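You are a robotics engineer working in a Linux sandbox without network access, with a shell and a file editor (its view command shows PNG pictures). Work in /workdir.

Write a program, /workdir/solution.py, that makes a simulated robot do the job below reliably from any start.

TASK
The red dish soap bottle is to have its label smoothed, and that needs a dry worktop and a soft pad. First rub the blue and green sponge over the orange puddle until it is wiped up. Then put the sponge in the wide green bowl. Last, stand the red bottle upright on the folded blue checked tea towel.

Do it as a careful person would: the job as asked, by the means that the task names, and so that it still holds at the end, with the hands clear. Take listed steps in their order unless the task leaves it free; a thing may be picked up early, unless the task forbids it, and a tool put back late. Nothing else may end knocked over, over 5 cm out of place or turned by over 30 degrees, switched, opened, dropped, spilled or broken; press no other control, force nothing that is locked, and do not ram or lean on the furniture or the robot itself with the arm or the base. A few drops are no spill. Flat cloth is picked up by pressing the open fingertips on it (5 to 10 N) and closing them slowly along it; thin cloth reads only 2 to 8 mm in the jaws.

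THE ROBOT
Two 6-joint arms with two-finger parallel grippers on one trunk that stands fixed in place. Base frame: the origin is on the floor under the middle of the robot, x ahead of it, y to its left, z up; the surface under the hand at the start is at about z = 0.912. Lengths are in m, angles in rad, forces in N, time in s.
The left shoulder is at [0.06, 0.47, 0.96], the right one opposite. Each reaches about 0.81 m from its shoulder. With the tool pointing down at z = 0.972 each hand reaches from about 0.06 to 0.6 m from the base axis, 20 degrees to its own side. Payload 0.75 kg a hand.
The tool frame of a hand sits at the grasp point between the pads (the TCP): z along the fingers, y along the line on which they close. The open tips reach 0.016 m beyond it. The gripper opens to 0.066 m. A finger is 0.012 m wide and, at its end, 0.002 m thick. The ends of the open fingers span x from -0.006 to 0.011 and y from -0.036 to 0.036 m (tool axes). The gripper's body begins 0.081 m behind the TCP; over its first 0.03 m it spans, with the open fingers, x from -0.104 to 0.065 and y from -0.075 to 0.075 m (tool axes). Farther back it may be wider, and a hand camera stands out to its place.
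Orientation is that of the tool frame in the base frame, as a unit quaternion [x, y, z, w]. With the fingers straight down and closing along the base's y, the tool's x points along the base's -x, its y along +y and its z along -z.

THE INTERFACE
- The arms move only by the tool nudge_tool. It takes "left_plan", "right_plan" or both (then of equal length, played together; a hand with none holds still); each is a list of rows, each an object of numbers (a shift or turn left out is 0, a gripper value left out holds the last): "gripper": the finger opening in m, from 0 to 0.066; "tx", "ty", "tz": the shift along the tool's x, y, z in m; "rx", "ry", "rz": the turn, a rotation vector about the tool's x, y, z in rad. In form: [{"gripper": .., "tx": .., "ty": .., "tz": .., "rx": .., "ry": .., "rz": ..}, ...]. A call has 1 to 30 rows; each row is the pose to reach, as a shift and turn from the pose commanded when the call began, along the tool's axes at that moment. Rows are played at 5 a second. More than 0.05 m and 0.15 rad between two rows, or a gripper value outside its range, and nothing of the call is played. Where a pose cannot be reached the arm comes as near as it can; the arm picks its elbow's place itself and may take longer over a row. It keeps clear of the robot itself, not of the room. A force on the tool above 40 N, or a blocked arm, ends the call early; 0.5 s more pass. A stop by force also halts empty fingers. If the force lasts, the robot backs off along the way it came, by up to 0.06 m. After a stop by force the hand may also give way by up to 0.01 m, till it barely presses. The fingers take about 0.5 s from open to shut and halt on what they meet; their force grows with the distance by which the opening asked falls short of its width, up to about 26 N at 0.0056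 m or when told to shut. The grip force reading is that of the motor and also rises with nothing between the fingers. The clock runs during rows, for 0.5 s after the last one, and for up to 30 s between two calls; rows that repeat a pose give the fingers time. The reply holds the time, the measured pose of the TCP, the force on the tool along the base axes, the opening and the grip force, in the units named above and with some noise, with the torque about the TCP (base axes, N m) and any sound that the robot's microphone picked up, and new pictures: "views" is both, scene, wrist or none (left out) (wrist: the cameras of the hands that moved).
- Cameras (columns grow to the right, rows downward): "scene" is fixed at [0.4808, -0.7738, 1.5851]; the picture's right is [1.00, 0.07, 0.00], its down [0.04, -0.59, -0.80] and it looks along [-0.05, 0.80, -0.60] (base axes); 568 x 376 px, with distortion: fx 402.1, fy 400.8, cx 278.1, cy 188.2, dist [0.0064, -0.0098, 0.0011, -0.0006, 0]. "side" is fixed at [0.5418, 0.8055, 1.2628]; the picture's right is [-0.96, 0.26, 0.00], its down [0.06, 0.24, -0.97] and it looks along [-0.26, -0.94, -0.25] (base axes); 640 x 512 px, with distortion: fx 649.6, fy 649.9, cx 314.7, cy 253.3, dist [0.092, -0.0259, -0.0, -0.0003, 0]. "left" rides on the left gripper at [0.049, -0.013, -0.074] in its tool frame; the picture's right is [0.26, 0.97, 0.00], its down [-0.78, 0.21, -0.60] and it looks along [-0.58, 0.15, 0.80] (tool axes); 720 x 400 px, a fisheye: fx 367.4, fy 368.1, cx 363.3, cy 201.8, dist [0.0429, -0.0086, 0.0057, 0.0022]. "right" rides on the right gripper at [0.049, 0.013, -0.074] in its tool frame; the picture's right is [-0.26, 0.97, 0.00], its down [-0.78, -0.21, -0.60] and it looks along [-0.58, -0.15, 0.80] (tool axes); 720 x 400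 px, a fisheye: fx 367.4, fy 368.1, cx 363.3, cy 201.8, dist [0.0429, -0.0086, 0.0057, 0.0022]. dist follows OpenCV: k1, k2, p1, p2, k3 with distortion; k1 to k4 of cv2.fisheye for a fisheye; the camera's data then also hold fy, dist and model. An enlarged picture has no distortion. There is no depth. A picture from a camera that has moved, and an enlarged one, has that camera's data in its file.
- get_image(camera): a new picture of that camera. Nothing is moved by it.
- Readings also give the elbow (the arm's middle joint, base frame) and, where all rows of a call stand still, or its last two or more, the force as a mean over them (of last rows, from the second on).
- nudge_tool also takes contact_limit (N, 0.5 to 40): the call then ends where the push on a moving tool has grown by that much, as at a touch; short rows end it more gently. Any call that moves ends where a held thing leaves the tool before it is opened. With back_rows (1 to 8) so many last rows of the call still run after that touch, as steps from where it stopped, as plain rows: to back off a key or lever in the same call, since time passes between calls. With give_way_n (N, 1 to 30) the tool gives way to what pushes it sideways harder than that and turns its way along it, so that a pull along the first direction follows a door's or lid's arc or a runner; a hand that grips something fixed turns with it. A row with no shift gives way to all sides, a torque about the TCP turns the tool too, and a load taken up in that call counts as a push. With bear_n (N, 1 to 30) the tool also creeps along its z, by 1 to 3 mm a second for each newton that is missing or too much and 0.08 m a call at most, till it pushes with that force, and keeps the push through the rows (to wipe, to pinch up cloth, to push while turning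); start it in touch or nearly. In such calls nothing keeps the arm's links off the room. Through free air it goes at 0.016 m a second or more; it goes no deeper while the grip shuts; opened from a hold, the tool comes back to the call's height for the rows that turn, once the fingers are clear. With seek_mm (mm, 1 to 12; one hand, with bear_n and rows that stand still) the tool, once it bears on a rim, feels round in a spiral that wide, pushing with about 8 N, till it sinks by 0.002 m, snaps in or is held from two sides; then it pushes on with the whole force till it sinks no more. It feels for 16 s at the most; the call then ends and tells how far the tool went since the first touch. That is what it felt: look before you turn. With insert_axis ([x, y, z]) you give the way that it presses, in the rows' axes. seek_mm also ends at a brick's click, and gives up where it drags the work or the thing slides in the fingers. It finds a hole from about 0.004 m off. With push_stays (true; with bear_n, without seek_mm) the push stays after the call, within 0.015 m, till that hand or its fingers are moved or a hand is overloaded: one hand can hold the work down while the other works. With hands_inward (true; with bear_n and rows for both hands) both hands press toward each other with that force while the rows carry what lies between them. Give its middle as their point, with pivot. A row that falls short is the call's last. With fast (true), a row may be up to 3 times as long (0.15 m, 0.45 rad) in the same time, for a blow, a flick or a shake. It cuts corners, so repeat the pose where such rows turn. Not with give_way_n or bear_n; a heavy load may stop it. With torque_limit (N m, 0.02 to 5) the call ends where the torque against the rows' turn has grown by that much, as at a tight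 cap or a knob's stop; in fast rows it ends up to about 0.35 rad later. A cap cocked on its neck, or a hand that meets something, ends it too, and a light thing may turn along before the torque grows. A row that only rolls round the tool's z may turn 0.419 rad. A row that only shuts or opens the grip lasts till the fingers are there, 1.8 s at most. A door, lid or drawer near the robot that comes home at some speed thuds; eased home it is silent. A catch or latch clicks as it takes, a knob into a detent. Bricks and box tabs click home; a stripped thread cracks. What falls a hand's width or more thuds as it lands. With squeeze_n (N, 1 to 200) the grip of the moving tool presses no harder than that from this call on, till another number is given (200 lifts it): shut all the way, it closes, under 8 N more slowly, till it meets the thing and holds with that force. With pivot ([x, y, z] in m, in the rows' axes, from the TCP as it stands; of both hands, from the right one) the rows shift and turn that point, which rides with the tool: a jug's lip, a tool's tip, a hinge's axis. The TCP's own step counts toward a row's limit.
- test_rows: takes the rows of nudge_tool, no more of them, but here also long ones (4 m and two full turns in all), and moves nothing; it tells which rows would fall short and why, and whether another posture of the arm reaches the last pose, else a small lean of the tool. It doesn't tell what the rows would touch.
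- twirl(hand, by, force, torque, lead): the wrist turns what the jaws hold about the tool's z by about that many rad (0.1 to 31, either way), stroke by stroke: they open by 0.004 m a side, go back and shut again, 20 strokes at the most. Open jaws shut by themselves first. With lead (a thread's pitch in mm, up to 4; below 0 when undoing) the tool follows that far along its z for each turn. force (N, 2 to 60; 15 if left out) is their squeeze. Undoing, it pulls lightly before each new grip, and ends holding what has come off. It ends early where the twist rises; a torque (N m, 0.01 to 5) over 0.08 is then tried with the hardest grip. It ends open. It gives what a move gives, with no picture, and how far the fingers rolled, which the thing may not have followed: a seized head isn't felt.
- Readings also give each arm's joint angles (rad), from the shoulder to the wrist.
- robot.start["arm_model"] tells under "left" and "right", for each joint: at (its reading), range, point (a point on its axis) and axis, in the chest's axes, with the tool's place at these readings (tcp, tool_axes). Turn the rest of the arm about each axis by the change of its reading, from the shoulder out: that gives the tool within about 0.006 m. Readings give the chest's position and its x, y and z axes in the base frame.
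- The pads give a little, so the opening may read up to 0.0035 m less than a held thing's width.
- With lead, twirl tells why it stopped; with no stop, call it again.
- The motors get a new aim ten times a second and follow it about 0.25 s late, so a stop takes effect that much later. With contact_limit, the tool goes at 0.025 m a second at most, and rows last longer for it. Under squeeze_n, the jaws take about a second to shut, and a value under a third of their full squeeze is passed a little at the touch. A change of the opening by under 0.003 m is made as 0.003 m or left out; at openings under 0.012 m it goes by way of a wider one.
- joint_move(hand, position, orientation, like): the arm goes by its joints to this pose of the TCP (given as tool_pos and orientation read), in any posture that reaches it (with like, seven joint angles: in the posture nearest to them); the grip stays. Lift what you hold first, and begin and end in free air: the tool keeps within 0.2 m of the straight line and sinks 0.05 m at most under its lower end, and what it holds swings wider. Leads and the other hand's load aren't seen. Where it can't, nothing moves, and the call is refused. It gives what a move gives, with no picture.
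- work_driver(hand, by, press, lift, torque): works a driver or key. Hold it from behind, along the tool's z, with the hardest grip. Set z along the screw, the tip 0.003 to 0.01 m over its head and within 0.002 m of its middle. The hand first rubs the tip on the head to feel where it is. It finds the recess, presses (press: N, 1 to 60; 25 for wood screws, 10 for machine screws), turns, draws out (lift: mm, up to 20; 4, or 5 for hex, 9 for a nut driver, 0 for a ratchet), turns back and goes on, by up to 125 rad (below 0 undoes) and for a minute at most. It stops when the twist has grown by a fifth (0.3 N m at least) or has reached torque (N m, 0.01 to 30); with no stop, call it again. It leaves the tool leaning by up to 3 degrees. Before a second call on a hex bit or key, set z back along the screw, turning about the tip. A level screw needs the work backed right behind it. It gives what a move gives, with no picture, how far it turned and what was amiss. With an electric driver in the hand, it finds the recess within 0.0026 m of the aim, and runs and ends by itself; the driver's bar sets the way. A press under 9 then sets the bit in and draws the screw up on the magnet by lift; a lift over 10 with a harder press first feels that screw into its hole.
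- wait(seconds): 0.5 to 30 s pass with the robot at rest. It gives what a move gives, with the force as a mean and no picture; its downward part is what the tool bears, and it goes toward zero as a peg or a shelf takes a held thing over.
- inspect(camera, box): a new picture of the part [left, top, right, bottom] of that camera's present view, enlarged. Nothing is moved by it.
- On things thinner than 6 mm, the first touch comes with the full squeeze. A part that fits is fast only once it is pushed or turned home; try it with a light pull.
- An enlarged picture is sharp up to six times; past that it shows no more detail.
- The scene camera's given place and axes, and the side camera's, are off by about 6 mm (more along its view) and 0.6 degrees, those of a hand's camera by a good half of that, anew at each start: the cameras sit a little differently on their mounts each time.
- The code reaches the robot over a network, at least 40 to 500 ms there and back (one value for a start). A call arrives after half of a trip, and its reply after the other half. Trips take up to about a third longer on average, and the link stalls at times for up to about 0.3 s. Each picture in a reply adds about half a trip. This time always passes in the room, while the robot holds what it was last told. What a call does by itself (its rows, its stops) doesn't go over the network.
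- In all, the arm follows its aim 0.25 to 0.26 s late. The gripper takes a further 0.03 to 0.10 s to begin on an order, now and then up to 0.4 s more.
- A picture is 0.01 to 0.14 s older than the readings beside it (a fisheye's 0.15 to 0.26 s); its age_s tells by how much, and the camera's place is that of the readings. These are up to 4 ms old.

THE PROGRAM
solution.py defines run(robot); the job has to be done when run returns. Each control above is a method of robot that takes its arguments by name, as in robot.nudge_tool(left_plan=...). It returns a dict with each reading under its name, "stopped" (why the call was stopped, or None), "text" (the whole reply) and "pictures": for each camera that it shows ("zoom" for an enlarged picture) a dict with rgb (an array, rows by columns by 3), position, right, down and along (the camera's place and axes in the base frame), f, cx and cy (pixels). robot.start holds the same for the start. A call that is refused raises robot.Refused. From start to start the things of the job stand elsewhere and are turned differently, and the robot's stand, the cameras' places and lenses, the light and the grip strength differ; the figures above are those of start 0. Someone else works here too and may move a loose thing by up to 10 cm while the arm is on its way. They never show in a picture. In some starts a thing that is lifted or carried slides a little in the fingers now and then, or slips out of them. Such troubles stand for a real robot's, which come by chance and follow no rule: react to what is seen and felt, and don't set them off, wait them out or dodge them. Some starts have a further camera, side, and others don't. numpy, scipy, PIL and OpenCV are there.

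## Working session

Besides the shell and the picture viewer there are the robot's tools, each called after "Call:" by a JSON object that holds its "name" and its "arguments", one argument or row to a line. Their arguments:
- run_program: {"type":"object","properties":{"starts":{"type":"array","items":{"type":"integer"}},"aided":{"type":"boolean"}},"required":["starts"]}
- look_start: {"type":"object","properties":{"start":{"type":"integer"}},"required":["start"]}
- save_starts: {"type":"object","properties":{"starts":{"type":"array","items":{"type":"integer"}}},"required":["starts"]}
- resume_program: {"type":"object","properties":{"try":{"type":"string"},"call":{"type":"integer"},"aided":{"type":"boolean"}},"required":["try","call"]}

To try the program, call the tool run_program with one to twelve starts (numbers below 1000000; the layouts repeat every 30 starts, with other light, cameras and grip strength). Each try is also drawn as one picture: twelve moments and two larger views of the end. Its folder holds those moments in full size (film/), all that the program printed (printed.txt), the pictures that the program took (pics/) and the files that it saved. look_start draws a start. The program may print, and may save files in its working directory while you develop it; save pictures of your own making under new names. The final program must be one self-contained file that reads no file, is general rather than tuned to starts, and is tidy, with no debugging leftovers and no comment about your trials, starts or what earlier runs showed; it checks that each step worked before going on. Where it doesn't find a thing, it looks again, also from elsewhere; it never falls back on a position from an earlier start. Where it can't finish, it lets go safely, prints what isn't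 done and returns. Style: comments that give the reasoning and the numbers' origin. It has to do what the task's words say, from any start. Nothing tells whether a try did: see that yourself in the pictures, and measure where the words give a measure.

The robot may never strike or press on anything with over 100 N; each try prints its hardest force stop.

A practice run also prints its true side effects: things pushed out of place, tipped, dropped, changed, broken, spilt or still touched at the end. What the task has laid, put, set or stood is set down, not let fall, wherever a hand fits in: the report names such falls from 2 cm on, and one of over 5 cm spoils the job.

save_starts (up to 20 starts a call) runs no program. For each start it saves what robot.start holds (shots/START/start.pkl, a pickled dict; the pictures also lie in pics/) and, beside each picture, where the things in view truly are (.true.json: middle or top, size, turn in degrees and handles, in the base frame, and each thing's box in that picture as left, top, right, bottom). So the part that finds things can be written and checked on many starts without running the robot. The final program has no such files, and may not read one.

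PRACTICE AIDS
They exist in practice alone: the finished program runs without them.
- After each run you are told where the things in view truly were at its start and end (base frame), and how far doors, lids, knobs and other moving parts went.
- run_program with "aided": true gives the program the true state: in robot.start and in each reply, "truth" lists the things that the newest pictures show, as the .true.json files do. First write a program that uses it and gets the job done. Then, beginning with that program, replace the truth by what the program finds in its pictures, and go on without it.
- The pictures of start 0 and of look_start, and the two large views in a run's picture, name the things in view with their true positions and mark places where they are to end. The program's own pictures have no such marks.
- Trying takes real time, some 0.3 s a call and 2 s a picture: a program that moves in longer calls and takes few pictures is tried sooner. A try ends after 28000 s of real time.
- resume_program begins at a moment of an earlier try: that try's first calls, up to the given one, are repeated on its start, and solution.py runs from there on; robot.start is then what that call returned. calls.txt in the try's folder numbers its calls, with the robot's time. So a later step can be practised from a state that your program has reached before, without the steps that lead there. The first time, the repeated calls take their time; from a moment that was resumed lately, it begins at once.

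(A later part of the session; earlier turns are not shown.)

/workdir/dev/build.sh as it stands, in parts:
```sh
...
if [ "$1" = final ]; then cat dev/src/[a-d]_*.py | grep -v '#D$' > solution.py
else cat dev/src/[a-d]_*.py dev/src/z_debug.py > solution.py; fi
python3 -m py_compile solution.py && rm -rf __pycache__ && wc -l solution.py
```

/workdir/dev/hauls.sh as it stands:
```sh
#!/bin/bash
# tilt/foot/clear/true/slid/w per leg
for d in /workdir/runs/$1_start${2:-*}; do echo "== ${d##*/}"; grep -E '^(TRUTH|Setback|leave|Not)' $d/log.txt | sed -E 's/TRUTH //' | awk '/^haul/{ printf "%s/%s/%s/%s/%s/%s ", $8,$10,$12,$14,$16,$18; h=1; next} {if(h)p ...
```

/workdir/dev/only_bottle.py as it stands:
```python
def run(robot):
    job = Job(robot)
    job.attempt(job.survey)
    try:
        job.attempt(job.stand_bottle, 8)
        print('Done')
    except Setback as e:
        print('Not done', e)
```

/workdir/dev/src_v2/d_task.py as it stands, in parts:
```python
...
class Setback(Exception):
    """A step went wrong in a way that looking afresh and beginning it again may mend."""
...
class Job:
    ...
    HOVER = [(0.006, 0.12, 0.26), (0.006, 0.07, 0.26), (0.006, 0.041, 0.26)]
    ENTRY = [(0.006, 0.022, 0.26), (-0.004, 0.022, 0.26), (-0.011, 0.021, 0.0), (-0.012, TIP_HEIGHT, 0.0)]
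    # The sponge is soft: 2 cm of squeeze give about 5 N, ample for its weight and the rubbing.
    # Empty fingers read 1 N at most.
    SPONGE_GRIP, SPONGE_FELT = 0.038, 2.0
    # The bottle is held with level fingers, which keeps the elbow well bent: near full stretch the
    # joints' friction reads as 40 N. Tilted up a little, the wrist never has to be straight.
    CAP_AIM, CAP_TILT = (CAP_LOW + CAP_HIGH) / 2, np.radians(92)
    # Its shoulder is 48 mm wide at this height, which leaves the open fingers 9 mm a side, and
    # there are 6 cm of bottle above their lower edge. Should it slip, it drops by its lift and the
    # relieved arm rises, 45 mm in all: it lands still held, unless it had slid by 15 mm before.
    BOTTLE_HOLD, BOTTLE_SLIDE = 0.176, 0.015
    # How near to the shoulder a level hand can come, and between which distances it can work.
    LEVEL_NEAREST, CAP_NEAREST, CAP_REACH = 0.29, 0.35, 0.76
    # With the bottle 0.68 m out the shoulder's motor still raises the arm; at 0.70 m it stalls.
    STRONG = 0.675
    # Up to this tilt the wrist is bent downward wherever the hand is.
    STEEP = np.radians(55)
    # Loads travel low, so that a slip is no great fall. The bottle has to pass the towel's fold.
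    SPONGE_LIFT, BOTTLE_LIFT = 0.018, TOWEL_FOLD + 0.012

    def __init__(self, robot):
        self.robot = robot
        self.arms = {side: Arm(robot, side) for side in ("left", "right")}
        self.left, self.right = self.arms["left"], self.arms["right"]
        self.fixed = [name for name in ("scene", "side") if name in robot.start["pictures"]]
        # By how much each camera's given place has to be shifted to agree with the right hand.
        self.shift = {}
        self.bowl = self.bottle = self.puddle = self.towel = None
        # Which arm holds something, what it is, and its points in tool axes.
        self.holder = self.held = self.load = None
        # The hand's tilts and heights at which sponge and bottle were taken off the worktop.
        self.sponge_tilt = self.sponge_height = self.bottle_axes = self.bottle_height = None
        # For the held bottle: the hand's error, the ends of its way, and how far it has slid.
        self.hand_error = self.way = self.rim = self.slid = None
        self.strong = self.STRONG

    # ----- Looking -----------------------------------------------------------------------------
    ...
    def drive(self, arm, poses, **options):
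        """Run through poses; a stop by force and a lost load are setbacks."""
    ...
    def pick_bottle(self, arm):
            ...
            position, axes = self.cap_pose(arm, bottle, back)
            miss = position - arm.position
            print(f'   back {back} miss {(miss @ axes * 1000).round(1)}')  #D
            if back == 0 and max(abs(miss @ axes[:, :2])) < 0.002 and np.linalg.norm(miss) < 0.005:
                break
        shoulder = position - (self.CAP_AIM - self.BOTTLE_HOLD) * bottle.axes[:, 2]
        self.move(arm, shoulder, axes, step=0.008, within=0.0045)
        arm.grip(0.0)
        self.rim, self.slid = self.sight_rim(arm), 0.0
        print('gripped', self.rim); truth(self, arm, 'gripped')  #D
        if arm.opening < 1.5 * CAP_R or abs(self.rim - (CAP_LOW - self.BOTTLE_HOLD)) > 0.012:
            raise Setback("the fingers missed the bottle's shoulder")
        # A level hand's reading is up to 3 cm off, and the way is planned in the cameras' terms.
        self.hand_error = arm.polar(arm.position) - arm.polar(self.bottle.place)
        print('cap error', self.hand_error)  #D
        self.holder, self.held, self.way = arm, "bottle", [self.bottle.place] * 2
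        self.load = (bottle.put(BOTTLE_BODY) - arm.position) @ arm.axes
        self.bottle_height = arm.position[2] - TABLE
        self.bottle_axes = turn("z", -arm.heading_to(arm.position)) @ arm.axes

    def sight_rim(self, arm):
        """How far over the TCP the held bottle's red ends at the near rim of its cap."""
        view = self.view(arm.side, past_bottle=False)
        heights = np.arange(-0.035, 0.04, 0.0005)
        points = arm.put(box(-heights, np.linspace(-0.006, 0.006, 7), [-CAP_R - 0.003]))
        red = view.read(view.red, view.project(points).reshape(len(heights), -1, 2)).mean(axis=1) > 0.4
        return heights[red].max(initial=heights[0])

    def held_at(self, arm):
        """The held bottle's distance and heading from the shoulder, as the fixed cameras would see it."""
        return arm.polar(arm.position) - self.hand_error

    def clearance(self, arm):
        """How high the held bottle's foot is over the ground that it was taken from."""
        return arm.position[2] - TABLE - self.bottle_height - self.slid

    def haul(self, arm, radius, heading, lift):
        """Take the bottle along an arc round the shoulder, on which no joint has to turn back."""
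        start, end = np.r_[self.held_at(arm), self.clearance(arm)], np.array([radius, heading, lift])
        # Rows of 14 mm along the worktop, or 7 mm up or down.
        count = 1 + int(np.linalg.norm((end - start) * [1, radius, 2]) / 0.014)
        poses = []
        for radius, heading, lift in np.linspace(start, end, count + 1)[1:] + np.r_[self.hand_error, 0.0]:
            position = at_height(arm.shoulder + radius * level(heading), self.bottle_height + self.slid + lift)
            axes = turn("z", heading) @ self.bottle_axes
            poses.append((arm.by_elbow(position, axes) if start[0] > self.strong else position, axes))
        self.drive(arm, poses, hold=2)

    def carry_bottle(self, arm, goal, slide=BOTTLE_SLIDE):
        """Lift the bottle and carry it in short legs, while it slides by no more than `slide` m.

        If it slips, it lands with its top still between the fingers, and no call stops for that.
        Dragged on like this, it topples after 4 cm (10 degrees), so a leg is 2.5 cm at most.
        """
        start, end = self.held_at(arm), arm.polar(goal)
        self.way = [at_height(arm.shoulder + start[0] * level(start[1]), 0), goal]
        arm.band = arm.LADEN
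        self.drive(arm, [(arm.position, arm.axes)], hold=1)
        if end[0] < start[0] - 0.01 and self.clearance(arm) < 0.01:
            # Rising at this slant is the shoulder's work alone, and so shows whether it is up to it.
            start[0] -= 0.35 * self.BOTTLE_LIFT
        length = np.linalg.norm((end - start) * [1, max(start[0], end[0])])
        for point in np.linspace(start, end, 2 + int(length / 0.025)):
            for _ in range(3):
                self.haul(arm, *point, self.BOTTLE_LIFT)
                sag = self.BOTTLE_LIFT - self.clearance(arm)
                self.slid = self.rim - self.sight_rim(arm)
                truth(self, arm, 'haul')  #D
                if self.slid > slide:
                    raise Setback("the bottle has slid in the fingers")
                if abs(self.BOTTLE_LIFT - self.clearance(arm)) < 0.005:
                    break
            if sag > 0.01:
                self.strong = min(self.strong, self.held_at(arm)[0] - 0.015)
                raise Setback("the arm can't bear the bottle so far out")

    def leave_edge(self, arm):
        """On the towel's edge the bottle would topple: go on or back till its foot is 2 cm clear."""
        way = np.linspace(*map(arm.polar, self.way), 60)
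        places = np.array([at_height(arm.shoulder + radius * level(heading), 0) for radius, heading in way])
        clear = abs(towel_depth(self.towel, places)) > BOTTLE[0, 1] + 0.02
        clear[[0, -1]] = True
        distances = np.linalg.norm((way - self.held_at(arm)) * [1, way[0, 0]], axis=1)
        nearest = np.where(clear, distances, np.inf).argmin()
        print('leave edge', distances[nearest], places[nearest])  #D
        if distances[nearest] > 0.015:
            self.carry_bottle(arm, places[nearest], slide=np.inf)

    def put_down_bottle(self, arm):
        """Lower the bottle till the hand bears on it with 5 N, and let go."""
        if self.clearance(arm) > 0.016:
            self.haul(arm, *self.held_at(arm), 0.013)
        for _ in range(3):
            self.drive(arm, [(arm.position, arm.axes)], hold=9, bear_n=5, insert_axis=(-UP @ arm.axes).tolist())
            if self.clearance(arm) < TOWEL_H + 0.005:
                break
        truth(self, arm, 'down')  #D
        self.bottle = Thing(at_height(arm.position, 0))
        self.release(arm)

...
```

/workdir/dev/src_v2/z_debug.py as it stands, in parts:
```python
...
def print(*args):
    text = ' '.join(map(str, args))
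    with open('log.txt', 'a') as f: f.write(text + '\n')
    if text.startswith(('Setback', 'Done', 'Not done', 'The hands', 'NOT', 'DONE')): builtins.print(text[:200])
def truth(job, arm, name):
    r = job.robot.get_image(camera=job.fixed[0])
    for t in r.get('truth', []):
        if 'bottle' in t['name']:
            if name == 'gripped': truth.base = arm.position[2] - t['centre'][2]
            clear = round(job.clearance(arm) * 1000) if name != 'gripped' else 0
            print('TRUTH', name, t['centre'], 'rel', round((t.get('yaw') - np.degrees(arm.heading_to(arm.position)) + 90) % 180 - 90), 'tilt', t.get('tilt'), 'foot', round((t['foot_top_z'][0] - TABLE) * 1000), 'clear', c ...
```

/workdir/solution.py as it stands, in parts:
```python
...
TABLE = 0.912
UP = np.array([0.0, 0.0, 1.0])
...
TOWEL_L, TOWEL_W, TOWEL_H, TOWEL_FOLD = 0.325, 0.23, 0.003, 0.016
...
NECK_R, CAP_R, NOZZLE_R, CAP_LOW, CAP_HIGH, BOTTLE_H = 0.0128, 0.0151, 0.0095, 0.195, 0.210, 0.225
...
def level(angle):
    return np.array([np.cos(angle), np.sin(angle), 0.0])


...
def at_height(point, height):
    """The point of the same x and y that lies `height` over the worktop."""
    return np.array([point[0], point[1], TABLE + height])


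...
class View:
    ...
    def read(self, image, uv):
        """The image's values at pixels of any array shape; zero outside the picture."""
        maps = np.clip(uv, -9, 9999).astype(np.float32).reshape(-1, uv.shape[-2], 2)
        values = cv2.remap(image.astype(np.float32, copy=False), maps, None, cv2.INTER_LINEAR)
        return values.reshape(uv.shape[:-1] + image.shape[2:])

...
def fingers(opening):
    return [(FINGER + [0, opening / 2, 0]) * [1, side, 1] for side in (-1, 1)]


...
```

View /workdir/dev/b.png

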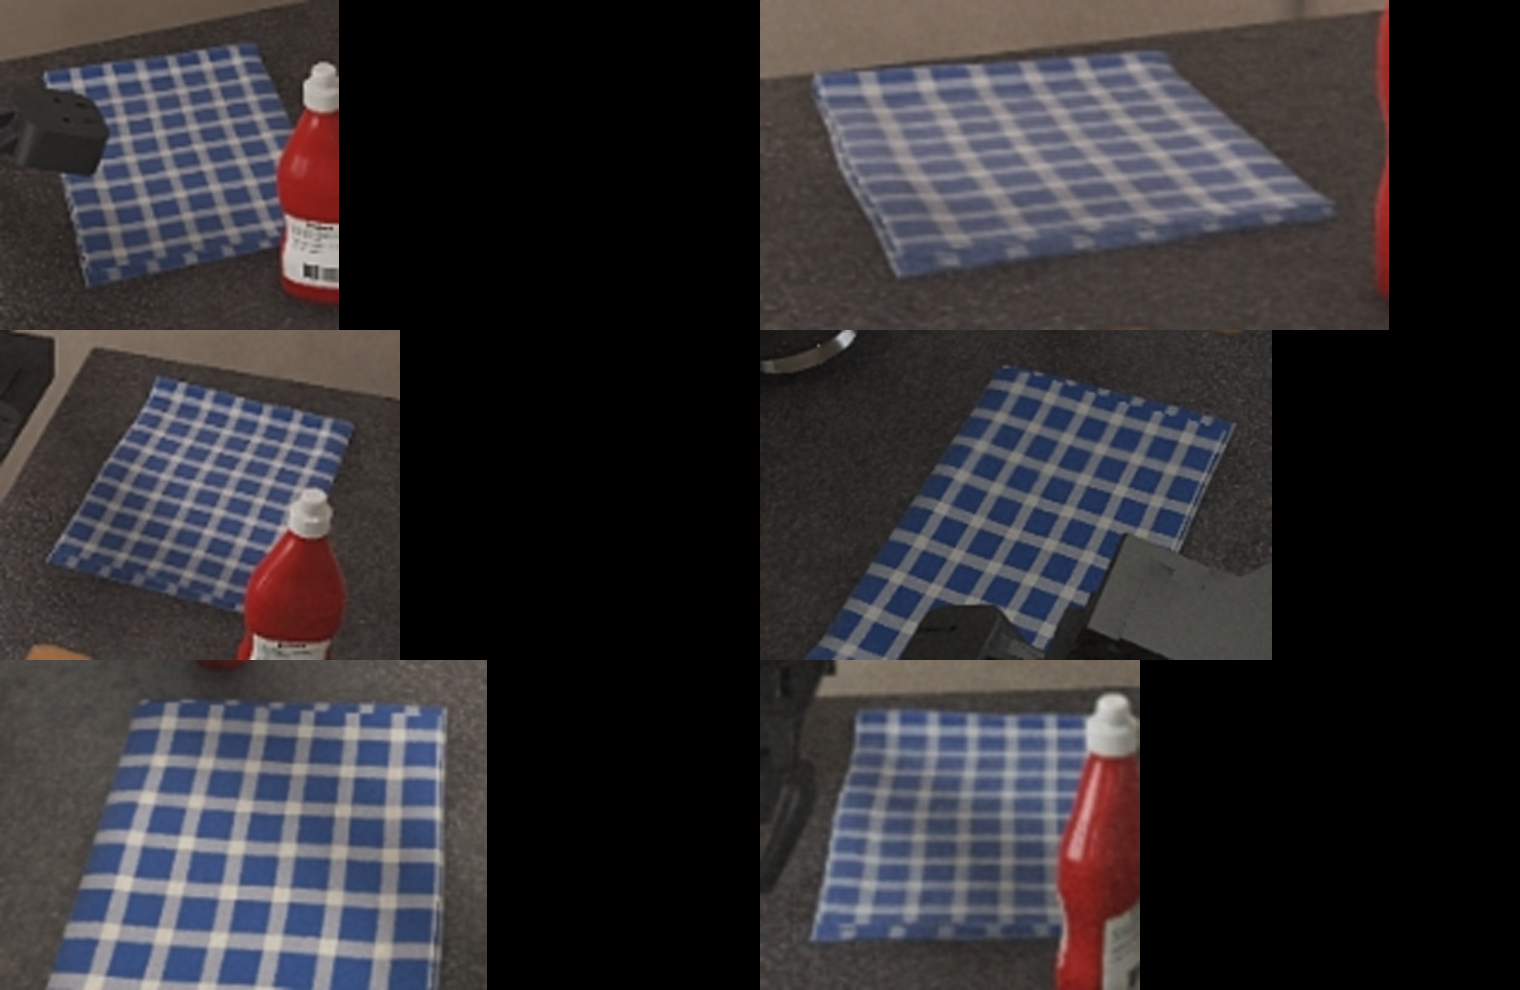

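```bash
cd /workdir && python3 - <<'E'
p='dev/src/d_task.py'; s=open(p).read()
def rep(a,b):
    global s
    assert s.count(a)==1,(s.count(a),a)
    s=s.replace(a,b)
rep('''    # Its shoulder is 48 mm wide at this height, which leaves the open fingers 9 mm a side, and
    # there are 6 cm of bottle above their lower edge. Should it slip, it drops by its lift and the
    # relieved arm rises, 45 mm in all: it lands still held, unless it had slid by 15 mm before.
    BOTTLE_HOLD, BOTTLE_SLIDE = 0.176, 0.015
''','''    # Held at this height, its shoulder leaves the open fingers 9 mm a side. Should it slip, it drops
    # by its lift and the relieved arm rises, 3 cm in all: it lands with its cap still held.
    BOTTLE_HOLD = 0.176
    # The shoulder tapers by up to 23 degrees, so it may slide till the pads are on the cap. That
    # calls for a new grip, but an arm in which it slides again puts up with ever higher holds.
    HIGHEST_HOLD, HOLD_STEP = CAP_LOW - 0.003, 0.009
''')
rep("SPONGE_LIFT, BOTTLE_LIFT = 0.018, TOWEL_FOLD + 0.012","SPONGE_LIFT, BOTTLE_LIFT = 0.018, TOWEL_FOLD + 0.004")
rep('''        # The hand's tilts and heights at which sponge and bottle were taken off the worktop.
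        self.sponge_tilt = self.sponge_height = self.bottle_axes = self.bottle_height = None
        # For the held bottle: the hand's error, the ends of its way, and how far it has slid.
        self.hand_error = self.way = self.rim = self.slid = None
        self.strong = self.STRONG
''','''        # The hand's tilt and height at which the sponge was taken off the worktop.
        self.sponge_tilt = self.sponge_height = None
        # For the held bottle: the hand's axes, its error, and the ground's z as that hand reads it;
        # how far above its foot it is held, and the ends of its way.
        self.bottle_axes = self.hand_error = self.ground = self.hold = self.way = None
        self.strong, self.highest_hold = self.STRONG, dict.fromkeys(self.arms, self.HIGHEST_HOLD)
''')
rep('''        self.rim, self.slid = self.sight_rim(arm), 0.0
        print('gripped', self.rim); truth(self, arm, 'gripped')  #D
        if arm.opening < 1.5 * CAP_R or abs(self.rim - (CAP_LOW - self.BOTTLE_HOLD)) > 0.012:
''','''        self.hold = self.sight_hold(arm)
        print('gripped', self.hold); truth(self, arm, 'gripped')  #D
        if arm.opening < 1.5 * CAP_R or abs(self.hold - self.BOTTLE_HOLD) > 0.015:
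''')
rep('''        self.bottle_height = arm.position[2] - TABLE
''','''        self.ground = arm.position[2] - self.hold
''')
rep('''    def sight_rim(self, arm):
        """How far over the TCP the held bottle's red ends at the near rim of its cap."""
''','''    def sight_hold(self, arm):
        """How far above its foot the bottle is held, from where its red ends at the cap's near rim."""
''')
rep("        return heights[red].max(initial=heights[0])","        return CAP_LOW - heights[red].max(initial=heights[0])")
rep("        return arm.position[2] - TABLE - self.bottle_height - self.slid","        return arm.position[2] - self.hold - self.ground")
rep("            position = at_height(arm.shoulder + radius * level(heading), self.bottle_height + self.slid + lift)",
    "            position = at_height(arm.shoulder + radius * level(heading), self.ground - TABLE + self.hold + lift)")
rep('''    def carry_bottle(self, arm, goal, slide=BOTTLE_SLIDE):
        """Lift the bottle and carry it in short legs, while it slides by no more than `slide` m.
''','''    def carry_bottle(self, arm, goal, by_any_hold=False):
        """Lift the bottle and carry it in short legs, and see after each how it sits in the fingers.
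''')
rep('''                self.slid = self.rim - self.sight_rim(arm)
                truth(self, arm, 'haul')  #D
                if self.slid > slide:
                    raise Setback("the bottle has slid in the fingers")
''','''                self.hold = self.sight_hold(arm)
                truth(self, arm, 'haul')  #D
                if self.hold > self.highest_hold[arm.side] and not by_any_hold:
                    self.highest_hold[arm.side] = min(self.highest_hold[arm.side] + self.HOLD_STEP, CAP_HIGH)
                    raise Setback("the bottle has slid in the fingers")
''')
rep("self.carry_bottle(arm, places[nearest], slide=np.inf)","self.carry_bottle(arm, places[nearest], by_any_hold=True)")
rep('''        if self.clearance(arm) > 0.016:
            self.haul(arm, *self.held_at(arm), 0.013)
        for _ in range(3):
            self.drive(arm, [(arm.position, arm.axes)], hold=9, bear_n=5, insert_axis=(-UP @ arm.axes).tolist())
            if self.clearance(arm) < TOWEL_H + 0.005:
                break
''','''        if self.clearance(arm) > 0.016:
            self.haul(arm, *self.held_at(arm), 0.011)
        # The joints' friction may pass for the ground at first, and the clearance is good to 5 mm.
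        for unsure in (0.001, 0.003, 0.005):
            self.drive(arm, [(arm.position, arm.axes)], hold=9, bear_n=5, insert_axis=(-UP @ arm.axes).tolist())
            if self.clearance(arm) < TOWEL_H + unsure:
                break
''')
open(p,'w').write(s)
p='dev/src/z_debug.py'; s=open(p).read()
rep("if name == 'gripped': truth.base = arm.position[2] - t['centre'][2]","if name == 'gripped': truth.base = arm.position[2] - t['centre'][2]; truth.hold = job.hold")
rep("round(job.slid * 1000)","round((job.hold - truth.hold) * 1000)")
rep("'rim', round(job.rim * 1000, 1)","'hold', round(job.hold * 1000, 1)")
open(p,'w').write(s)
E
grep -n "self.rim\|self.slid\|bottle_height\|sight_rim\|BOTTLE_SLIDE" dev/src/*.py; dev/build.sh && cat dev/only_bottle.py >> solution.py && python3 -m py_compile solution.py; rm -rf __pycache__
```

```text
1592 solution.py
```

Call:
{"name": "run_program", "arguments": {
  "starts": [42003,44028,271840,512346,636,544,602,43027],
  "aided": true
}}

```text
start 42003: the program ran to its end; ended at 170 s after 156 calls; force stops 0; side effects: block sponge was laid on the spill, not wiped over it; picture: runs/050_start42003/film.png
truly, at the start (base frame, m): block sponge middle [0.467, -0.315, 0.928]; pasta bowl middle [0.65, -0.25, 0.934], turned -90.0 degrees; dish soap squeeze bottle middle [0.63, -0.084, 1.024], turned -2.0 degrees; tea towel middle [0.518, 0.2, 0.915], its own corners [[0.393, 0.042, 0.913], [0.398, 0.043, 0.915], [0.397, 0.05, 0.916], [0.397, 0.055, 0.918]], 26% lying open; dishwasher program dial middle [0.335, -0.445, 0.795], turned to 0.0 degrees (shut 0.0, open 240.0)
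truly, at the end (base frame, m): block sponge middle [0.467, -0.315, 0.928]; pasta bowl middle [0.65, -0.25, 0.934], turned -90.0 degrees; dish soap squeeze bottle middle [0.533, 0.191, 1.027], turned 30.0 degrees; tea towel middle [0.518, 0.2, 0.915], its own corners [[0.393, 0.042, 0.913], [0.398, 0.043, 0.915], [0.398, 0.05, 0.916], [0.398, 0.054, 0.918]], 26% lying open; dishwasher program dial middle [0.335, -0.445, 0.795], turned to 0.0 degrees (shut 0.0, open 240.0); tumbler middle [0.49, -0.59, 0.958], turned -90.0 degrees
truly, parts that move: dishwasher program dial turns from 0 (shut) to 240 (open) degrees: 0 at the start, 0 to 0 on the way, 0 at the end; top left unit drawer slides from 0 (shut) to 600 (open) mm: 0 at the start, 0 to 0 on the way, 0 at the end
Setback: the bottle has slid in the fingers.
Done

start 44028: the program ran to its end; ended at 123 s after 116 calls; force stops 0; side effects: block sponge was laid on the spill, not wiped over it; picture: runs/050_start44028/film.png
truly, at the start (base frame, m): block sponge middle [0.423, -0.119, 0.928]; pasta bowl middle [0.65, -0.15, 0.934], turned -90.0 degrees; dish soap squeeze bottle middle [0.589, 0.045, 1.024], turned 41.0 degrees; tea towel middle [0.518, 0.3, 0.915], its own corners [[0.393, 0.142, 0.913], [0.398, 0.143, 0.915], [0.397, 0.15, 0.916], [0.397, 0.155, 0.918]], 26% lying open; dishwasher program dial middle [0.335, -0.345, 0.795], turned to 0.0 degrees (shut 0.0, open 240.0)
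truly, at the end (base frame, m): block sponge middle [0.423, -0.119, 0.928]; pasta bowl middle [0.65, -0.15, 0.934], turned -90.0 degrees; dish soap squeeze bottle middle [0.534, 0.306, 1.027], turned 62.0 degrees; tea towel middle [0.518, 0.3, 0.915], its own corners [[0.393, 0.142, 0.913], [0.398, 0.143, 0.915], [0.397, 0.15, 0.916], [0.397, 0.155, 0.918]], 26% lying open; dishwasher program dial middle [0.335, -0.345, 0.795], turned to 0.0 degrees (shut 0.0, open 240.0); tumbler middle [0.49, -0.49, 0.958], turned -90.0 degrees
truly, parts that move: dishwasher program dial turns from 0 (shut) to 240 (open) degrees: 0 at the start, 0 to 0 on the way, 0 at the end; top left unit drawer slides from 0 (shut) to 600 (open) mm: 0 at the start, 0 to 0 on the way, 0 at the end
Setback: the bottle has slid in the fingers.
Done

start 271840: the program ran to its end; ended at 193 s after 141 calls; force stops 0; side effects: block sponge was laid on the spill, not wiped over it; picture: runs/050_start271840/film.png
truly, at the start (base frame, m): block sponge middle [0.377, -0.235, 0.928]; pasta bowl middle [0.65, -0.2, 0.934], turned -90.0 degrees; dish soap squeeze bottle middle [0.601, 0.043, 1.024], turned -174.0 degrees; tea towel middle [0.518, 0.25, 0.915], its own corners [[0.393, 0.092, 0.913], [0.398, 0.093, 0.915], [0.397, 0.1, 0.916], [0.397, 0.105, 0.918]], 26% lying open; dishwasher program dial middle [0.335, -0.395, 0.795], turned to 0.0 degrees (shut 0.0, open 240.0)
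truly, at the end (base frame, m): block sponge middle [0.377, -0.235, 0.928]; pasta bowl middle [0.65, -0.2, 0.934], turned -90.0 degrees; dish soap squeeze bottle middle [0.532, 0.243, 1.027], turned -148.0 degrees; tea towel middle [0.518, 0.25, 0.915], its own corners [[0.393, 0.092, 0.913], [0.398, 0.093, 0.915], [0.397, 0.1, 0.916], [0.397, 0.105, 0.918]], 26% lying open; dishwasher program dial middle [0.335, -0.395, 0.795], turned to 0.0 degrees (shut 0.0, open 240.0); tumbler middle [0.49, -0.54, 0.958], turned -90.0 degrees
truly, parts that move: dishwasher program dial turns from 0 (shut) to 240 (open) degrees: 0 at the start, 0 to 0 on the way, 0 at the end; top left unit drawer slides from 0 (shut) to 600 (open) mm: 0 at the start, 0 to 0 on the way, 0 at the end
Setback: the bottle has slid in the fingers.
Setback: the left arm was stopped (it fell short).
Done

start 512346: the program ran to its end; ended at 202 s after 161 calls; force stops 0; side effects: block sponge was laid on the spill, not wiped over it; picture: runs/050_start512346/film.png
truly, at the start (base frame, m): block sponge middle [0.488, -0.197, 0.928]; pasta bowl middle [0.65, -0.2, 0.934], turned -90.0 degrees; dish soap squeeze bottle middle [0.638, 0.029, 1.024], turned 169.0 degrees; tea towel middle [0.518, 0.25, 0.915], its own corners [[0.393, 0.092, 0.913], [0.398, 0.093, 0.915], [0.397, 0.1, 0.916], [0.397, 0.105, 0.918]], 26% lying open; dishwasher program dial middle [0.335, -0.395, 0.795], turned to 0.0 degrees (shut 0.0, open 240.0)
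truly, at the end (base frame, m): block sponge middle [0.488, -0.197, 0.928]; pasta bowl middle [0.65, -0.2, 0.934], turned -90.0 degrees; dish soap squeeze bottle middle [0.54, 0.256, 1.027], turned -177.0 degrees; tea towel middle [0.518, 0.25, 0.915], its own corners [[0.393, 0.092, 0.913], [0.398, 0.093, 0.915], [0.397, 0.1, 0.916], [0.397, 0.105, 0.918]], 26% lying open; dishwasher program dial middle [0.335, -0.395, 0.795], turned to 0.0 degrees (shut 0.0, open 240.0); tumbler middle [0.49, -0.54, 0.958], turned -90.0 degrees
truly, parts that move: dishwasher program dial turns from 0 (shut) to 240 (open) degrees: 0 at the start, 0 to 0 on the way, 0 at the end; top left unit drawer slides from 0 (shut) to 600 (open) mm: 0 at the start, 0 to 0 on the way, 0 at the end
Done

start 636: the program ran to its end; ended at 229 s after 227 calls; force stops 0; side effects: block sponge was laid on the spill, not wiped over it; picture: runs/050_start636/film.png
truly, at the start (base frame, m): block sponge middle [0.488, -0.197, 0.928]; pasta bowl middle [0.65, -0.2, 0.934], turned -90.0 degrees; dish soap squeeze bottle middle [0.638, 0.029, 1.024], turned 169.0 degrees; tea towel middle [0.518, 0.25, 0.915], its own corners [[0.393, 0.092, 0.913], [0.398, 0.093, 0.915], [0.397, 0.1, 0.916], [0.397, 0.105, 0.918]], 26% lying open; dishwasher program dial middle [0.335, -0.395, 0.795], turned to 0.0 degrees (shut 0.0, open 240.0); tumbler middle [0.49, -0.54, 0.958], turned -90.0 degrees
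truly, at the end (base frame, m): block sponge middle [0.488, -0.197, 0.928]; pasta bowl middle [0.65, -0.2, 0.934], turned -90.0 degrees; dish soap squeeze bottle middle [0.526, 0.255, 1.028], turned -145.0 degrees; tea towel middle [0.518, 0.249, 0.915], its own corners [[0.392, 0.091, 0.913], [0.397, 0.093, 0.915], [0.397, 0.1, 0.916], [0.397, 0.104, 0.918]], 26% lying open; dishwasher program dial middle [0.335, -0.395, 0.795], turned to 0.0 degrees (shut 0.0, open 240.0); tumbler middle [0.49, -0.54, 0.958], turned -90.0 degrees
truly, parts that move: dishwasher program dial turns from 0 (shut) to 240 (open) degrees: 0 at the start, 0 to 0 on the way, 0 at the end; top left unit drawer slides from 0 (shut) to 600 (open) mm: 0 at the start, 0 to 0 on the way, 0 at the end
Setback: the bottle has slid in the fingers.
Setback: the bottle has slid in the fingers.
Done

start 544: the program ran to its end; ended at 160 s after 157 calls; force stops 0; side effects: block sponge was laid on the spill, not wiped over it; picture: runs/050_start544/film.png
truly, at the start (base frame, m): block sponge middle [0.339, -0.168, 0.928]; pasta bowl middle [0.6, -0.2, 0.934], turned -90.0 degrees; dish soap squeeze bottle middle [0.563, -0.024, 1.024], turned 101.0 degrees; tea towel middle [0.468, 0.25, 0.915], its own corners [[0.343, 0.092, 0.913], [0.348, 0.093, 0.915], [0.347, 0.1, 0.916], [0.347, 0.105, 0.918]], 26% lying open; dishwasher program dial middle [0.285, -0.395, 0.795], turned to 0.0 degrees (shut 0.0, open 240.0); tumbler middle [0.44, -0.54, 0.958], turned -90.0 degrees
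truly, at the end (base frame, m): block sponge middle [0.339, -0.168, 0.928]; pasta bowl middle [0.6, -0.2, 0.934], turned -90.0 degrees; dish soap squeeze bottle middle [0.472, 0.242, 1.027], turned 127.0 degrees; tea towel middle [0.468, 0.25, 0.915], its own corners [[0.343, 0.092, 0.913], [0.348, 0.093, 0.915], [0.347, 0.1, 0.916], [0.347, 0.105, 0.918]], 26% lying open; dishwasher program dial middle [0.285, -0.395, 0.795], turned to 0.0 degrees (shut 0.0, open 240.0); tumbler middle [0.44, -0.54, 0.958], turned -90.0 degrees
truly, parts that move: dishwasher program dial turns from 0 (shut) to 240 (open) degrees: 0 at the start, 0 to 0 on the way, 0 at the end; top left unit drawer slides from 0 (shut) to 600 (open) mm: 0 at the start, 0 to 0 on the way, 0 at the end
Setback: the bottle has slid in the fingers.
Done

start 602: the program ran to its end; ended at 107 s after 94 calls; force stops 0; side effects: block sponge was laid on the spill, not wiped over it; picture: runs/050_start602/film.png
truly, at the start (base frame, m): block sponge middle [0.303, -0.248, 0.928]; pasta bowl middle [0.55, -0.15, 0.934], turned -90.0 degrees; dish soap squeeze bottle middle [0.526, 0.047, 1.024], turned -71.0 degrees; tea towel middle [0.418, 0.3, 0.915], its own corners [[0.293, 0.142, 0.913], [0.298, 0.143, 0.915], [0.297, 0.15, 0.916], [0.297, 0.155, 0.918]], 26% lying open; dishwasher program dial middle [0.235, -0.345, 0.795], turned to 0.0 degrees (shut 0.0, open 240.0); tumbler middle [0.39, -0.49, 0.958], turned -90.0 degrees
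truly, at the end (base frame, m): block sponge middle [0.303, -0.248, 0.928]; pasta bowl middle [0.55, -0.15, 0.934], turned -90.0 degrees; dish soap squeeze bottle middle [0.412, 0.288, 1.027], turned -53.0 degrees; tea towel middle [0.418, 0.3, 0.915], its own corners [[0.293, 0.142, 0.913], [0.298, 0.143, 0.915], [0.297, 0.15, 0.916], [0.297, 0.155, 0.918]], 26% lying open; dishwasher program dial middle [0.235, -0.345, 0.795], turned to 0.0 degrees (shut 0.0, open 240.0); tumbler middle [0.39, -0.49, 0.958], turned -90.0 degrees
truly, parts that move: dishwasher program dial turns from 0 (shut) to 240 (open) degrees: 0 at the start, 0 to 0 on the way, 0 at the end; top left unit drawer slides from 0 (shut) to 600 (open) mm: 0 at the start, 0 to 0 on the way, 0 at the end
Done

start 43027: the program ran to its end; ended at 144 s after 126 calls; force stops 0; side effects: block sponge was laid on the spill, not wiped over it; picture: runs/050_start43027/film.png
truly, at the start (base frame, m): block sponge middle [0.364, -0.32, 0.928]; pasta bowl middle [0.65, -0.25, 0.934], turned -90.0 degrees; dish soap squeeze bottle middle [0.588, -0.03, 1.024], turned 148.0 degrees; tea towel middle [0.518, 0.2, 0.915], its own corners [[0.393, 0.042, 0.913], [0.398, 0.043, 0.915], [0.397, 0.05, 0.916], [0.397, 0.055, 0.918]], 26% lying open; dishwasher program dial middle [0.335, -0.445, 0.795], turned to 0.0 degrees (shut 0.0, open 240.0)
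truly, at the end (base frame, m): block sponge middle [0.364, -0.32, 0.928]; pasta bowl middle [0.65, -0.25, 0.934], turned -90.0 degrees; dish soap squeeze bottle middle [0.524, 0.195, 1.027], turned 172.0 degrees; tea towel middle [0.518, 0.2, 0.915], its own corners [[0.393, 0.042, 0.913], [0.398, 0.043, 0.915], [0.397, 0.05, 0.916], [0.397, 0.055, 0.918]], 26% lying open; dishwasher program dial middle [0.335, -0.445, 0.795], turned to 0.0 degrees (shut 0.0, open 240.0); tumbler middle [0.49, -0.59, 0.958], turned -90.0 degrees
truly, parts that move: dishwasher program dial turns from 0 (shut) to 240 (open) degrees: 0 at the start, 0 to 0 on the way, 0 at the end; top left unit drawer slides from 0 (shut) to 600 (open) mm: 0 at the start, 0 to 0 on the way, 0 at the end
Done
```

```bash
cd /workdir && W=420 dev/hauls.sh 050
```

```text
== 050_start271840
gripped [0.601, 0.043, 1.025] rel -38 tilt 0 foot 0 clear 0 true 0 slid 0 w 38.7 g 32.8 hold 175.0
4/20/23/1/0/37.0 3/9/13/2/-1/37.0 4/15/19/1/-1/37.0 4/17/20/1/-1/37.0 4/18/22/1/-1/37.0 4/16/21/2/-1/36.7 3/16/20/1/-1/36.7 4/15/18/1/-1/36.7 4/18/21/1/0/36.7 
down [0.482, 0.157, 1.028] rel -35 tilt 4 foot 1 clear 4 true 1 slid 0 w 36.7 g 32.5 hold 175.0
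gripped [0.49, 0.156, 1.027] rel 57 tilt 0 foot 2 clear 0 true 0 slid 0 w 39.8 g 32.6 hold 184.0
1/3/0/29/30/28.6 
Setback: the bottle has slid in the fingers.
leave edge 0.007254955154287957 [0.489  0.1647 0.912 ]
down [0.489, 0.158, 1.027] rel 58 tilt 2 foot 2 clear -1 true 29 slid 30 w 28.6 g 32.3 hold 214.0
Setback: the left arm was stopped (it fell short).
gripped [0.491, 0.155, 1.027] rel 57 tilt 0 foot 2 clear 0 true 0 slid 0 w 41.8 g 32.6 hold 182.5
1/23/20/-1/0/41.8 0/19/17/-1/-1/41.8 1/25/22/-2/-1/41.8 0/23/22/0/-1/41.8 1/20/17/-1/0/41.8 
down [0.528, 0.244, 1.028] rel 58 tilt 2 foot 2 clear 1 true 0 slid 0 w 41.8 g 33.4 hold 182.5
== 050_start42003
gripped [0.63, -0.085, 1.025] rel -34 tilt 0 foot 0 clear 0 true 0 slid 0 w 36.2 g 22.1 hold 180.5
1/12/11/7/8/31.1 1/20/20/7/7/31.1 2/18/19/7/8/31.1 1/22/24/6/6/31.1 2/20/22/7/6/31.1 2/19/20/7/6/31.1 2/18/20/7/6/31.1 1/19/20/7/7/31.1 1/18/18/7/7/31.1 2/19/20/7/7/31.1 1/19/20/7/7/31.1 2/19/21/8/6/31.1 
down [0.506, 0.097, 1.028] rel -27 tilt 2 foot 2 clear 4 true 7 slid 6 w 30.9 g 21.8 hold 186.5
gripped [0.512, 0.1, 1.027] rel 63 tilt 1 foot 2 clear 0 true 0 slid 0 w 44.0 g 21.7 hold 178.0
1/2/-1/21/24/27.9 
Setback: the bottle has slid in the fingers.
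leave edge 0.006729702421900877 [0.5106 0.1045 0.912 ]
down [0.509, 0.102, 1.028] rel 60 tilt 3 foot 1 clear -2 true 21 slid 24 w 27.9 g 22.2 hold 201.5
gripped [0.515, 0.101, 1.027] rel 59 tilt 1 foot 2 clear 0 true 0 slid 0 w 41.0 g 21.9 hold 180.5
2/2/3/18/17/26.9 2/17/17/19/18/26.5 1/17/17/19/18/26.5 2/20/20/19/18/26.5 2/20/21/19/17/26.5 2/20/21/19/17/26.5 
down [0.526, 0.194, 1.028] rel 60 tilt 4 foot 1 clear 3 true 19 slid 17 w 26.5 g 22.3 hold 197.5
== 050_start43027
gripped [0.588, -0.03, 1.024] rel -73 tilt 0 foot 0 clear 0 true 0 slid 0 w 42.1 g 32.8 hold 178.0
0/20/20/0/0/42.1 0/18/18/0/0/42.1 0/22/22/-1/0/42.1 0/19/19/-1/0/42.1 0/19/19/-1/0/42.1 0/19/20/0/0/42.1 0/19/20/0/0/42.1 0/19/19/0/0/42.1 0/19/20/0/0/42.1 0/20/21/0/0/42.1 0/19/19/0/0/42.1 0/19/20/0/0/42.1 
down [0.468, 0.123, 1.028] rel -73 tilt 2 foot 1 clear 4 true 0 slid 0 w 42.0 g 33.1 hold 178.0
gripped [0.468, 0.123, 1.027] rel 22 tilt 2 foot 2 clear 0 true 0 slid 0 w 35.8 g 33.6 hold 183.0
2/25/22/-1/1/35.7 2/21/19/0/0/35.6 2/24/22/-1/1/35.6 2/21/19/0/1/35.6 2/23/21/-1/0/35.6 
down [0.52, 0.193, 1.028] rel 22 tilt 3 foot 1 clear 1 true 0 slid 0 w 35.6 g 32.6 hold 183.0
== 050_start44028
gripped [0.589, 0.046, 1.025] rel 80 tilt 0 foot 0 clear 0 true 0 slid 0 w 43.8 g 31.5 hold 181.5
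1/0/2/18/16/28.4 
Setback: the bottle has slid in the fingers.
leave edge 0.004018126695438738 [0.5829 0.052  0.912 ]
down [0.585, 0.052, 1.025] rel 82 tilt 2 foot 0 clear 3 true 19 slid 16 w 28.2 g 31.1 hold 197.5
gripped [0.588, 0.051, 1.025] rel 82 tilt 0 foot 0 clear 0 true 0 slid 0 w 43.6 g 31.4 hold 180.5
2/0/3/18/15/28.2 2/7/11/20/17/26.8 2/16/20/20/17/26.8 3/14/18/20/17/26.8 2/17/22/21/17/26.8 3/16/21/21/17/26.8 3/15/20/20/17/26.8 2/16/21/20/17/26.8 3/15/20/20/17/26.8 2/17/22/21/17/26.8 3/16/21/21/17/26.8 3/15/20/21/17/26.8 3/15/20/21/18/26.8 3/16/20/20/18/26.8 
down [0.525, 0.307, 1.028] rel 83 tilt 4 foot 1 clear 6 true 21 slid 18 w 26.8 g 30.6 hold 198.5
== 050_start512346
gripped [0.638, 0.029, 1.025] rel 27 tilt 0 foot 0 clear 0 true 0 slid 0 w 37.4 g 31.0 hold 176.0
0/19/18/0/1/37.4 0/20/19/0/1/37.4 1/18/18/2/2/36.0 2/20/20/1/2/36.0 1/22/21/1/2/36.0 
down [0.584, -0.039, 1.025] rel 25 tilt 2 foot -1 clear -1 true 1 slid 2 w 36.0 g 30.5 hold 178.0
gripped [0.587, -0.038, 1.025] rel -59 tilt 0 foot 0 clear 0 true 0 slid 0 w 42.5 g 30.6 hold 176.5
1/17/17/0/0/42.5 1/21/21/0/0/42.5 1/16/16/1/0/42.5 1/21/21/0/-1/42.5 1/19/20/0/-1/42.5 
down [0.529, 0.032, 1.025] rel -59 tilt 2 foot -1 clear 1 true 0 slid -1 w 42.5 g 31.4 hold 176.0
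gripped [0.532, 0.034, 1.025] rel 31 tilt 0 foot 0 clear 0 true 0 slid 0 w 37.7 g 31.3 hold 177.5
0/15/16/0/0/37.7 0/19/20/0/0/37.7 1/19/20/1/0/37.7 1/20/20/0/0/37.7 0/20/21/1/0/37.7 1/20/21/1/0/37.7 0/18/19/1/0/37.7 1/21/22/1/0/37.7 1/19/20/1/0/37.7 0/19/20/2/0/37.7 1/18/20/2/1/37.7 
down [0.534, 0.257, 1.028] rel 29 tilt 3 foot 1 clear 6 true 3 slid 1 w 35.8 g 31.1 hold 178.0
== 050_start544
gripped [0.563, -0.024, 1.025] rel 61 tilt 0 foot 0 clear 0 true 0 slid 0 w 40.6 g 33.1 hold 180.0
0/0/0/35/35/26.5 
Setback: the bottle has slid in the fingers.
leave edge 0.0023343977234731215 [ 0.5595 -0.0279  0.912 ]
down [0.562, -0.025, 1.025] rel 61 tilt 1 foot 0 clear 0 true 35 slid 35 w 26.5 g 32.8 hold 214.5
gripped [0.563, -0.024, 1.025] rel 61 tilt 0 foot 0 clear 0 true 0 slid 0 w 41.3 g 33.0 hold 178.5
1/12/11/0/0/41.3 0/21/21/0/0/41.3 1/26/26/0/0/41.3 0/20/20/0/0/41.3 0/20/20/1/0/41.3 1/21/21/1/0/41.3 0/20/20/0/0/41.3 0/18/19/1/0/41.3 0/20/20/1/0/41.3 1/20/20/0/0/41.3 0/13/14/7/7/36.7 1/15/16/7/7/36.7 0/23/24/7/7/36.7 
down [0.448, 0.146, 1.028] rel 60 tilt 1 foot 2 clear 4 true 7 slid 7 w 36.7 g 32.0 hold 185.0
gripped [0.45, 0.152, 1.027] rel -25 tilt 1 foot 2 clear 0 true 0 slid 0 w 37.4 g 32.7 hold 180.0
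1/27/24/-1/1/37.4 1/19/17/0/0/37.4 1/23/21/0/0/37.4 1/22/20/0/0/37.4 1/21/19/0/-1/37.4 
down [0.47, 0.245, 1.028] rel -25 tilt 2 foot 3 clear 2 true 1 slid -1 w 37.4 g 33.2 hold 179.5
== 050_start602
gripped [0.525, 0.046, 1.025] rel -30 tilt 0 foot 0 clear 0 true 0 slid 0 w 34.7 g 24.8 hold 184.0
0/14/14/0/0/34.2 1/22/22/0/0/34.2 1/18/18/0/0/34.1 1/20/22/1/-1/34.1 1/18/20/1/-1/34.1 1/20/22/1/-1/34.1 2/18/20/1/-1/34.1 1/20/22/1/0/34.1 1/18/19/1/0/34.1 1/20/21/1/0/34.1 1/18/20/1/0/34.1 2/21/23/1/0/34.1 1/18/19/1/0/34.1 1/20/22/1/0/34.1 
down [0.41, 0.291, 1.028] rel -30 tilt 2 foot 2 clear 4 true 1 slid 0 w 34.0 g 25.1 hold 184.0
== 050_start636
gripped [0.638, 0.03, 1.025] rel 27 tilt 0 foot 0 clear 0 true 0 slid 0 w 37.2 g 23.3 hold 177.5
2/20/21/2/2/36.3 2/20/22/2/1/36.3 3/13/15/2/1/36.3 2/22/24/2/1/36.3 
down [0.621, 0.002, 1.026] rel 26 tilt 3 foot -1 clear 1 true 1 slid 1 w 36.3 g 20.6 hold 178.5
gripped [0.625, 0.005, 1.025] rel -55 tilt 0 foot 0 clear 0 true 0 slid 0 w 41.8 g 23.0 hold 176.5
1/1/0/17/18/28.3 
Setback: the bottle has slid in the fingers.
leave edge 0.003114537652934567 [0.6341 0.0117 0.912 ]
down [0.629, 0.007, 1.025] rel -44 tilt 2 foot -1 clear 0 true 18 slid 18 w 28.3 g 22.7 hold 194.5
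gripped [0.632, 0.009, 1.025] rel -44 tilt 0 foot 0 clear 0 true 0 slid 0 w 42.0 g 23.0 hold 174.0
2/5/6/13/13/31.5 2/20/21/14/13/31.5 2/13/15/14/13/31.4 2/25/27/14/13/31.4 2/16/17/14/13/31.4 2/19/21/14/13/31.4 2/20/21/13/13/31.4 2/13/13/13/14/31.4 2/23/24/13/13/31.4 2/18/19/13/13/31.4 2/19/20/13/13/31.4 2/22/23/12/13/31.4 2/16/17/13/13/31.4 2/21/22/13/13/31.4 
down [0.473, 0.154, 1.028] rel -33 tilt 2 foot 2 clear 3 true 13 slid 13 w 31.4 g 23.3 hold 187.0
gripped [0.473, 0.155, 1.028] rel 63 tilt 2 foot 2 clear 0 true 0 slid 0 w 42.8 g 23.1 hold 179.5
2/23/20/1/2/42.4 2/21/18/1/2/42.0 1/2/1/34/32/26.8 
Setback: the bottle has slid in the fingers.
leave edge 0.0012753095700125956 [0.5037 0.1981 0.912 ]
down [0.496, 0.195, 1.027] rel 62 tilt 2 foot 2 clear 2 true 34 slid 32 w 26.8 g 22.8 hold 211.0
gripped [0.499, 0.195, 1.027] rel 60 tilt 0 foot 3 clear 0 true 0 slid 0 w 41.0 g 22.9 hold 181.5
2/22/21/0/0/40.7 1/19/18/1/1/40.5 1/23/22/1/1/40.3 1/18/17/2/2/39.7 
down [0.526, 0.255, 1.027] rel 61 tilt 1 foot 2 clear 24 true 26 slid 2 w 26.6 g 23.0 hold 183.0
```

```bash
cd /workdir && grep -v '^JOINTS\|^TEXT' runs/050_start271840/log.txt | grep -n -B14 -A12 "fell short" | cut -c1-210
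```

```text
95-  [112.0 l] p [0.5028 0.161  1.0873] err [-0.3 -0.2  0. ] rot [ 0.  -0.2  0.1] F [1.4, 0.5, 5.6] w 0.0398 g 32.6 q [ 0.61  0.12  2.06  0.01 -0.64  0.03]  
96-gripped 0.18399999999999997
97-TRUTH gripped [0.49, 0.156, 1.027] rel 57 tilt 0 foot 2 clear 0 true 0 slid 0 w 39.8 g 32.6 hold 184.0
98-cap error [0.0134 0.0092]
99-plan left [0.489  0.1647] -> [0.526 0.252] 1.09 r 0.527 -> 0.514
100-  [114.7 l] p [0.5016 0.1595 1.0877] err [-1.2 -1.5  0.4] rot [ 0.5 -0.1 -0.3] F [2.9, -1.5, -8.6] w 0.0398 g 32.9 q [ 0.61  0.11  2.06  0.   -0.64  0.03]  
101-  [116.5 l] p [0.4965 0.1646 1.117 ] err [-0.6 -0.4  9.7] rot [-1.2 -0.5  0. ] F [1.0, -1.6, -6.5] w 0.0286 g 32.5 q [ 0.61  0.05  2.05  0.01 -0.58  0.04]  
102-TRUTH haul [0.488, 0.157, 1.028] rel 57 tilt 1 foot 3 clear 0 true 29 slid 30 w 28.6 g 32.5 hold 214.0
103-Setback: the bottle has slid in the fingers.
104-leave edge 0.007254955154287957 [0.489  0.1647 0.912 ]
105-  [120.4 l] p [0.4948 0.1673 1.1166] err [-1.7  2.7 -0.4] rot [-1.8 -3.  -0.1] F [1.7, -2.0, 8.6] w 0.0286 g 32.3 q [ 0.61  0.06  2.08  0.   -0.69  0.04]  {'bear_n': 5}
106-TRUTH down [0.489, 0.158, 1.027] rel 58 tilt 2 foot 2 clear -1 true 29 slid 30 w 28.6 g 32.3 hold 214.0
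107-  [122.9 l] p [0.4951 0.167  1.1133] err [ 0.3 -0.3 -3.3] rot [0.3 0.2 0.1] F [-1.1, -0.2, 4.7] w 0.066 g 0.1 q [ 0.61  0.07  2.08  0.   -0.69  0.04]  
108-  [125.0 l] p [0.4995 0.1639 1.1025] err [  4.4  -3.1 -37.3] rot [ 2.   3.2 -0.1] F [-3.5, 1.2, -7.6] w 0.066 g 0.0 q [ 0.61  0.08  2.06 -0.   -0.61  0.05]  
109:Setback: the left arm was stopped (it fell short).
110-  [126.8 l] p [0.4995 0.1639 1.1033] err [0.  0.  0.8] rot [ 0.1 -0.1 -0.1] F [-1.7, -0.8, -6.3] w 0.066 g 0.1 q [ 0.61  0.08  2.06 -0.   -0.61  0.05]  
111-  [128.8 l] p [0.502  0.1641 1.1264] err [ 2.5  0.2 -3.4] rot [ 0.4  0.5 -0.1] F [2.2, -1.5, -10.0] w 0.066 g 0.1 q [ 0.6   0.04  2.01 -0.02 -0.51  0.06]  
112-  [131.9 l] p [0.4178 0.221  1.1373] err [-2.  -0.   0.9] rot [-0.2 -0.4  0.3] F [11.1, -7.7, -3.0] w 0.066 g 0.1 q [ 0.61 -0.3   2.34  0.01 -0.51  0.04]  
113-  [134.2 l] p [0.4157 0.2206 1.1609] err [-2.1 -0.4 -6.4] rot [ 0.2  0.7 -0.5] F [-9.3, 5.4, -8.7] w 0.066 g 0.2 q [ 0.61 -0.29  1.82  0.01  0.67 -0.  ]  {'swing': 1}
114-  [137.8 l] p [0.2448 0.2316 1.1587] err [ 2.3 -0.3 -3.3] rot [ 0.6 -0.   0.3] F [-5.1, 9.4, -10.6] w 0.066 g 0.1 q [ 0.92 -0.24  1.5  -0.01  1.74  0.  ]  
115-bottle by scene [0.4915 0.1651 0.912 ] yaw 21.7 lean [0. 0.] fit 0.75
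116-towel by scene [0.526 0.252 0.912] yaw 88.0 lean [0. 0.] fit 0.52
117-bowl by scene [ 0.6509 -0.1938  0.912 ] yaw 0.0 lean [0. 0.] fit 1.00
118-plan left [0.4915 0.1651] -> [0.526 0.252] 1.09 r 0.528 -> 0.514
119-  [143.0 l] p [0.3708 0.2494 1.1109] err [-0.7 -0.5 -3.6] rot [ 0.6  0.9 -0.1] F [8.1, -7.2, 5.7] w 0.066 g 0.1 q [ 0.62 -0.46  2.12 -0.    0.54  0.  ]  
120-red 1.0 0.0
121-cap [0.4894 0.1543 0.9068] yaw 26.1 lean [-2.3  2.5] fit 0.97
```

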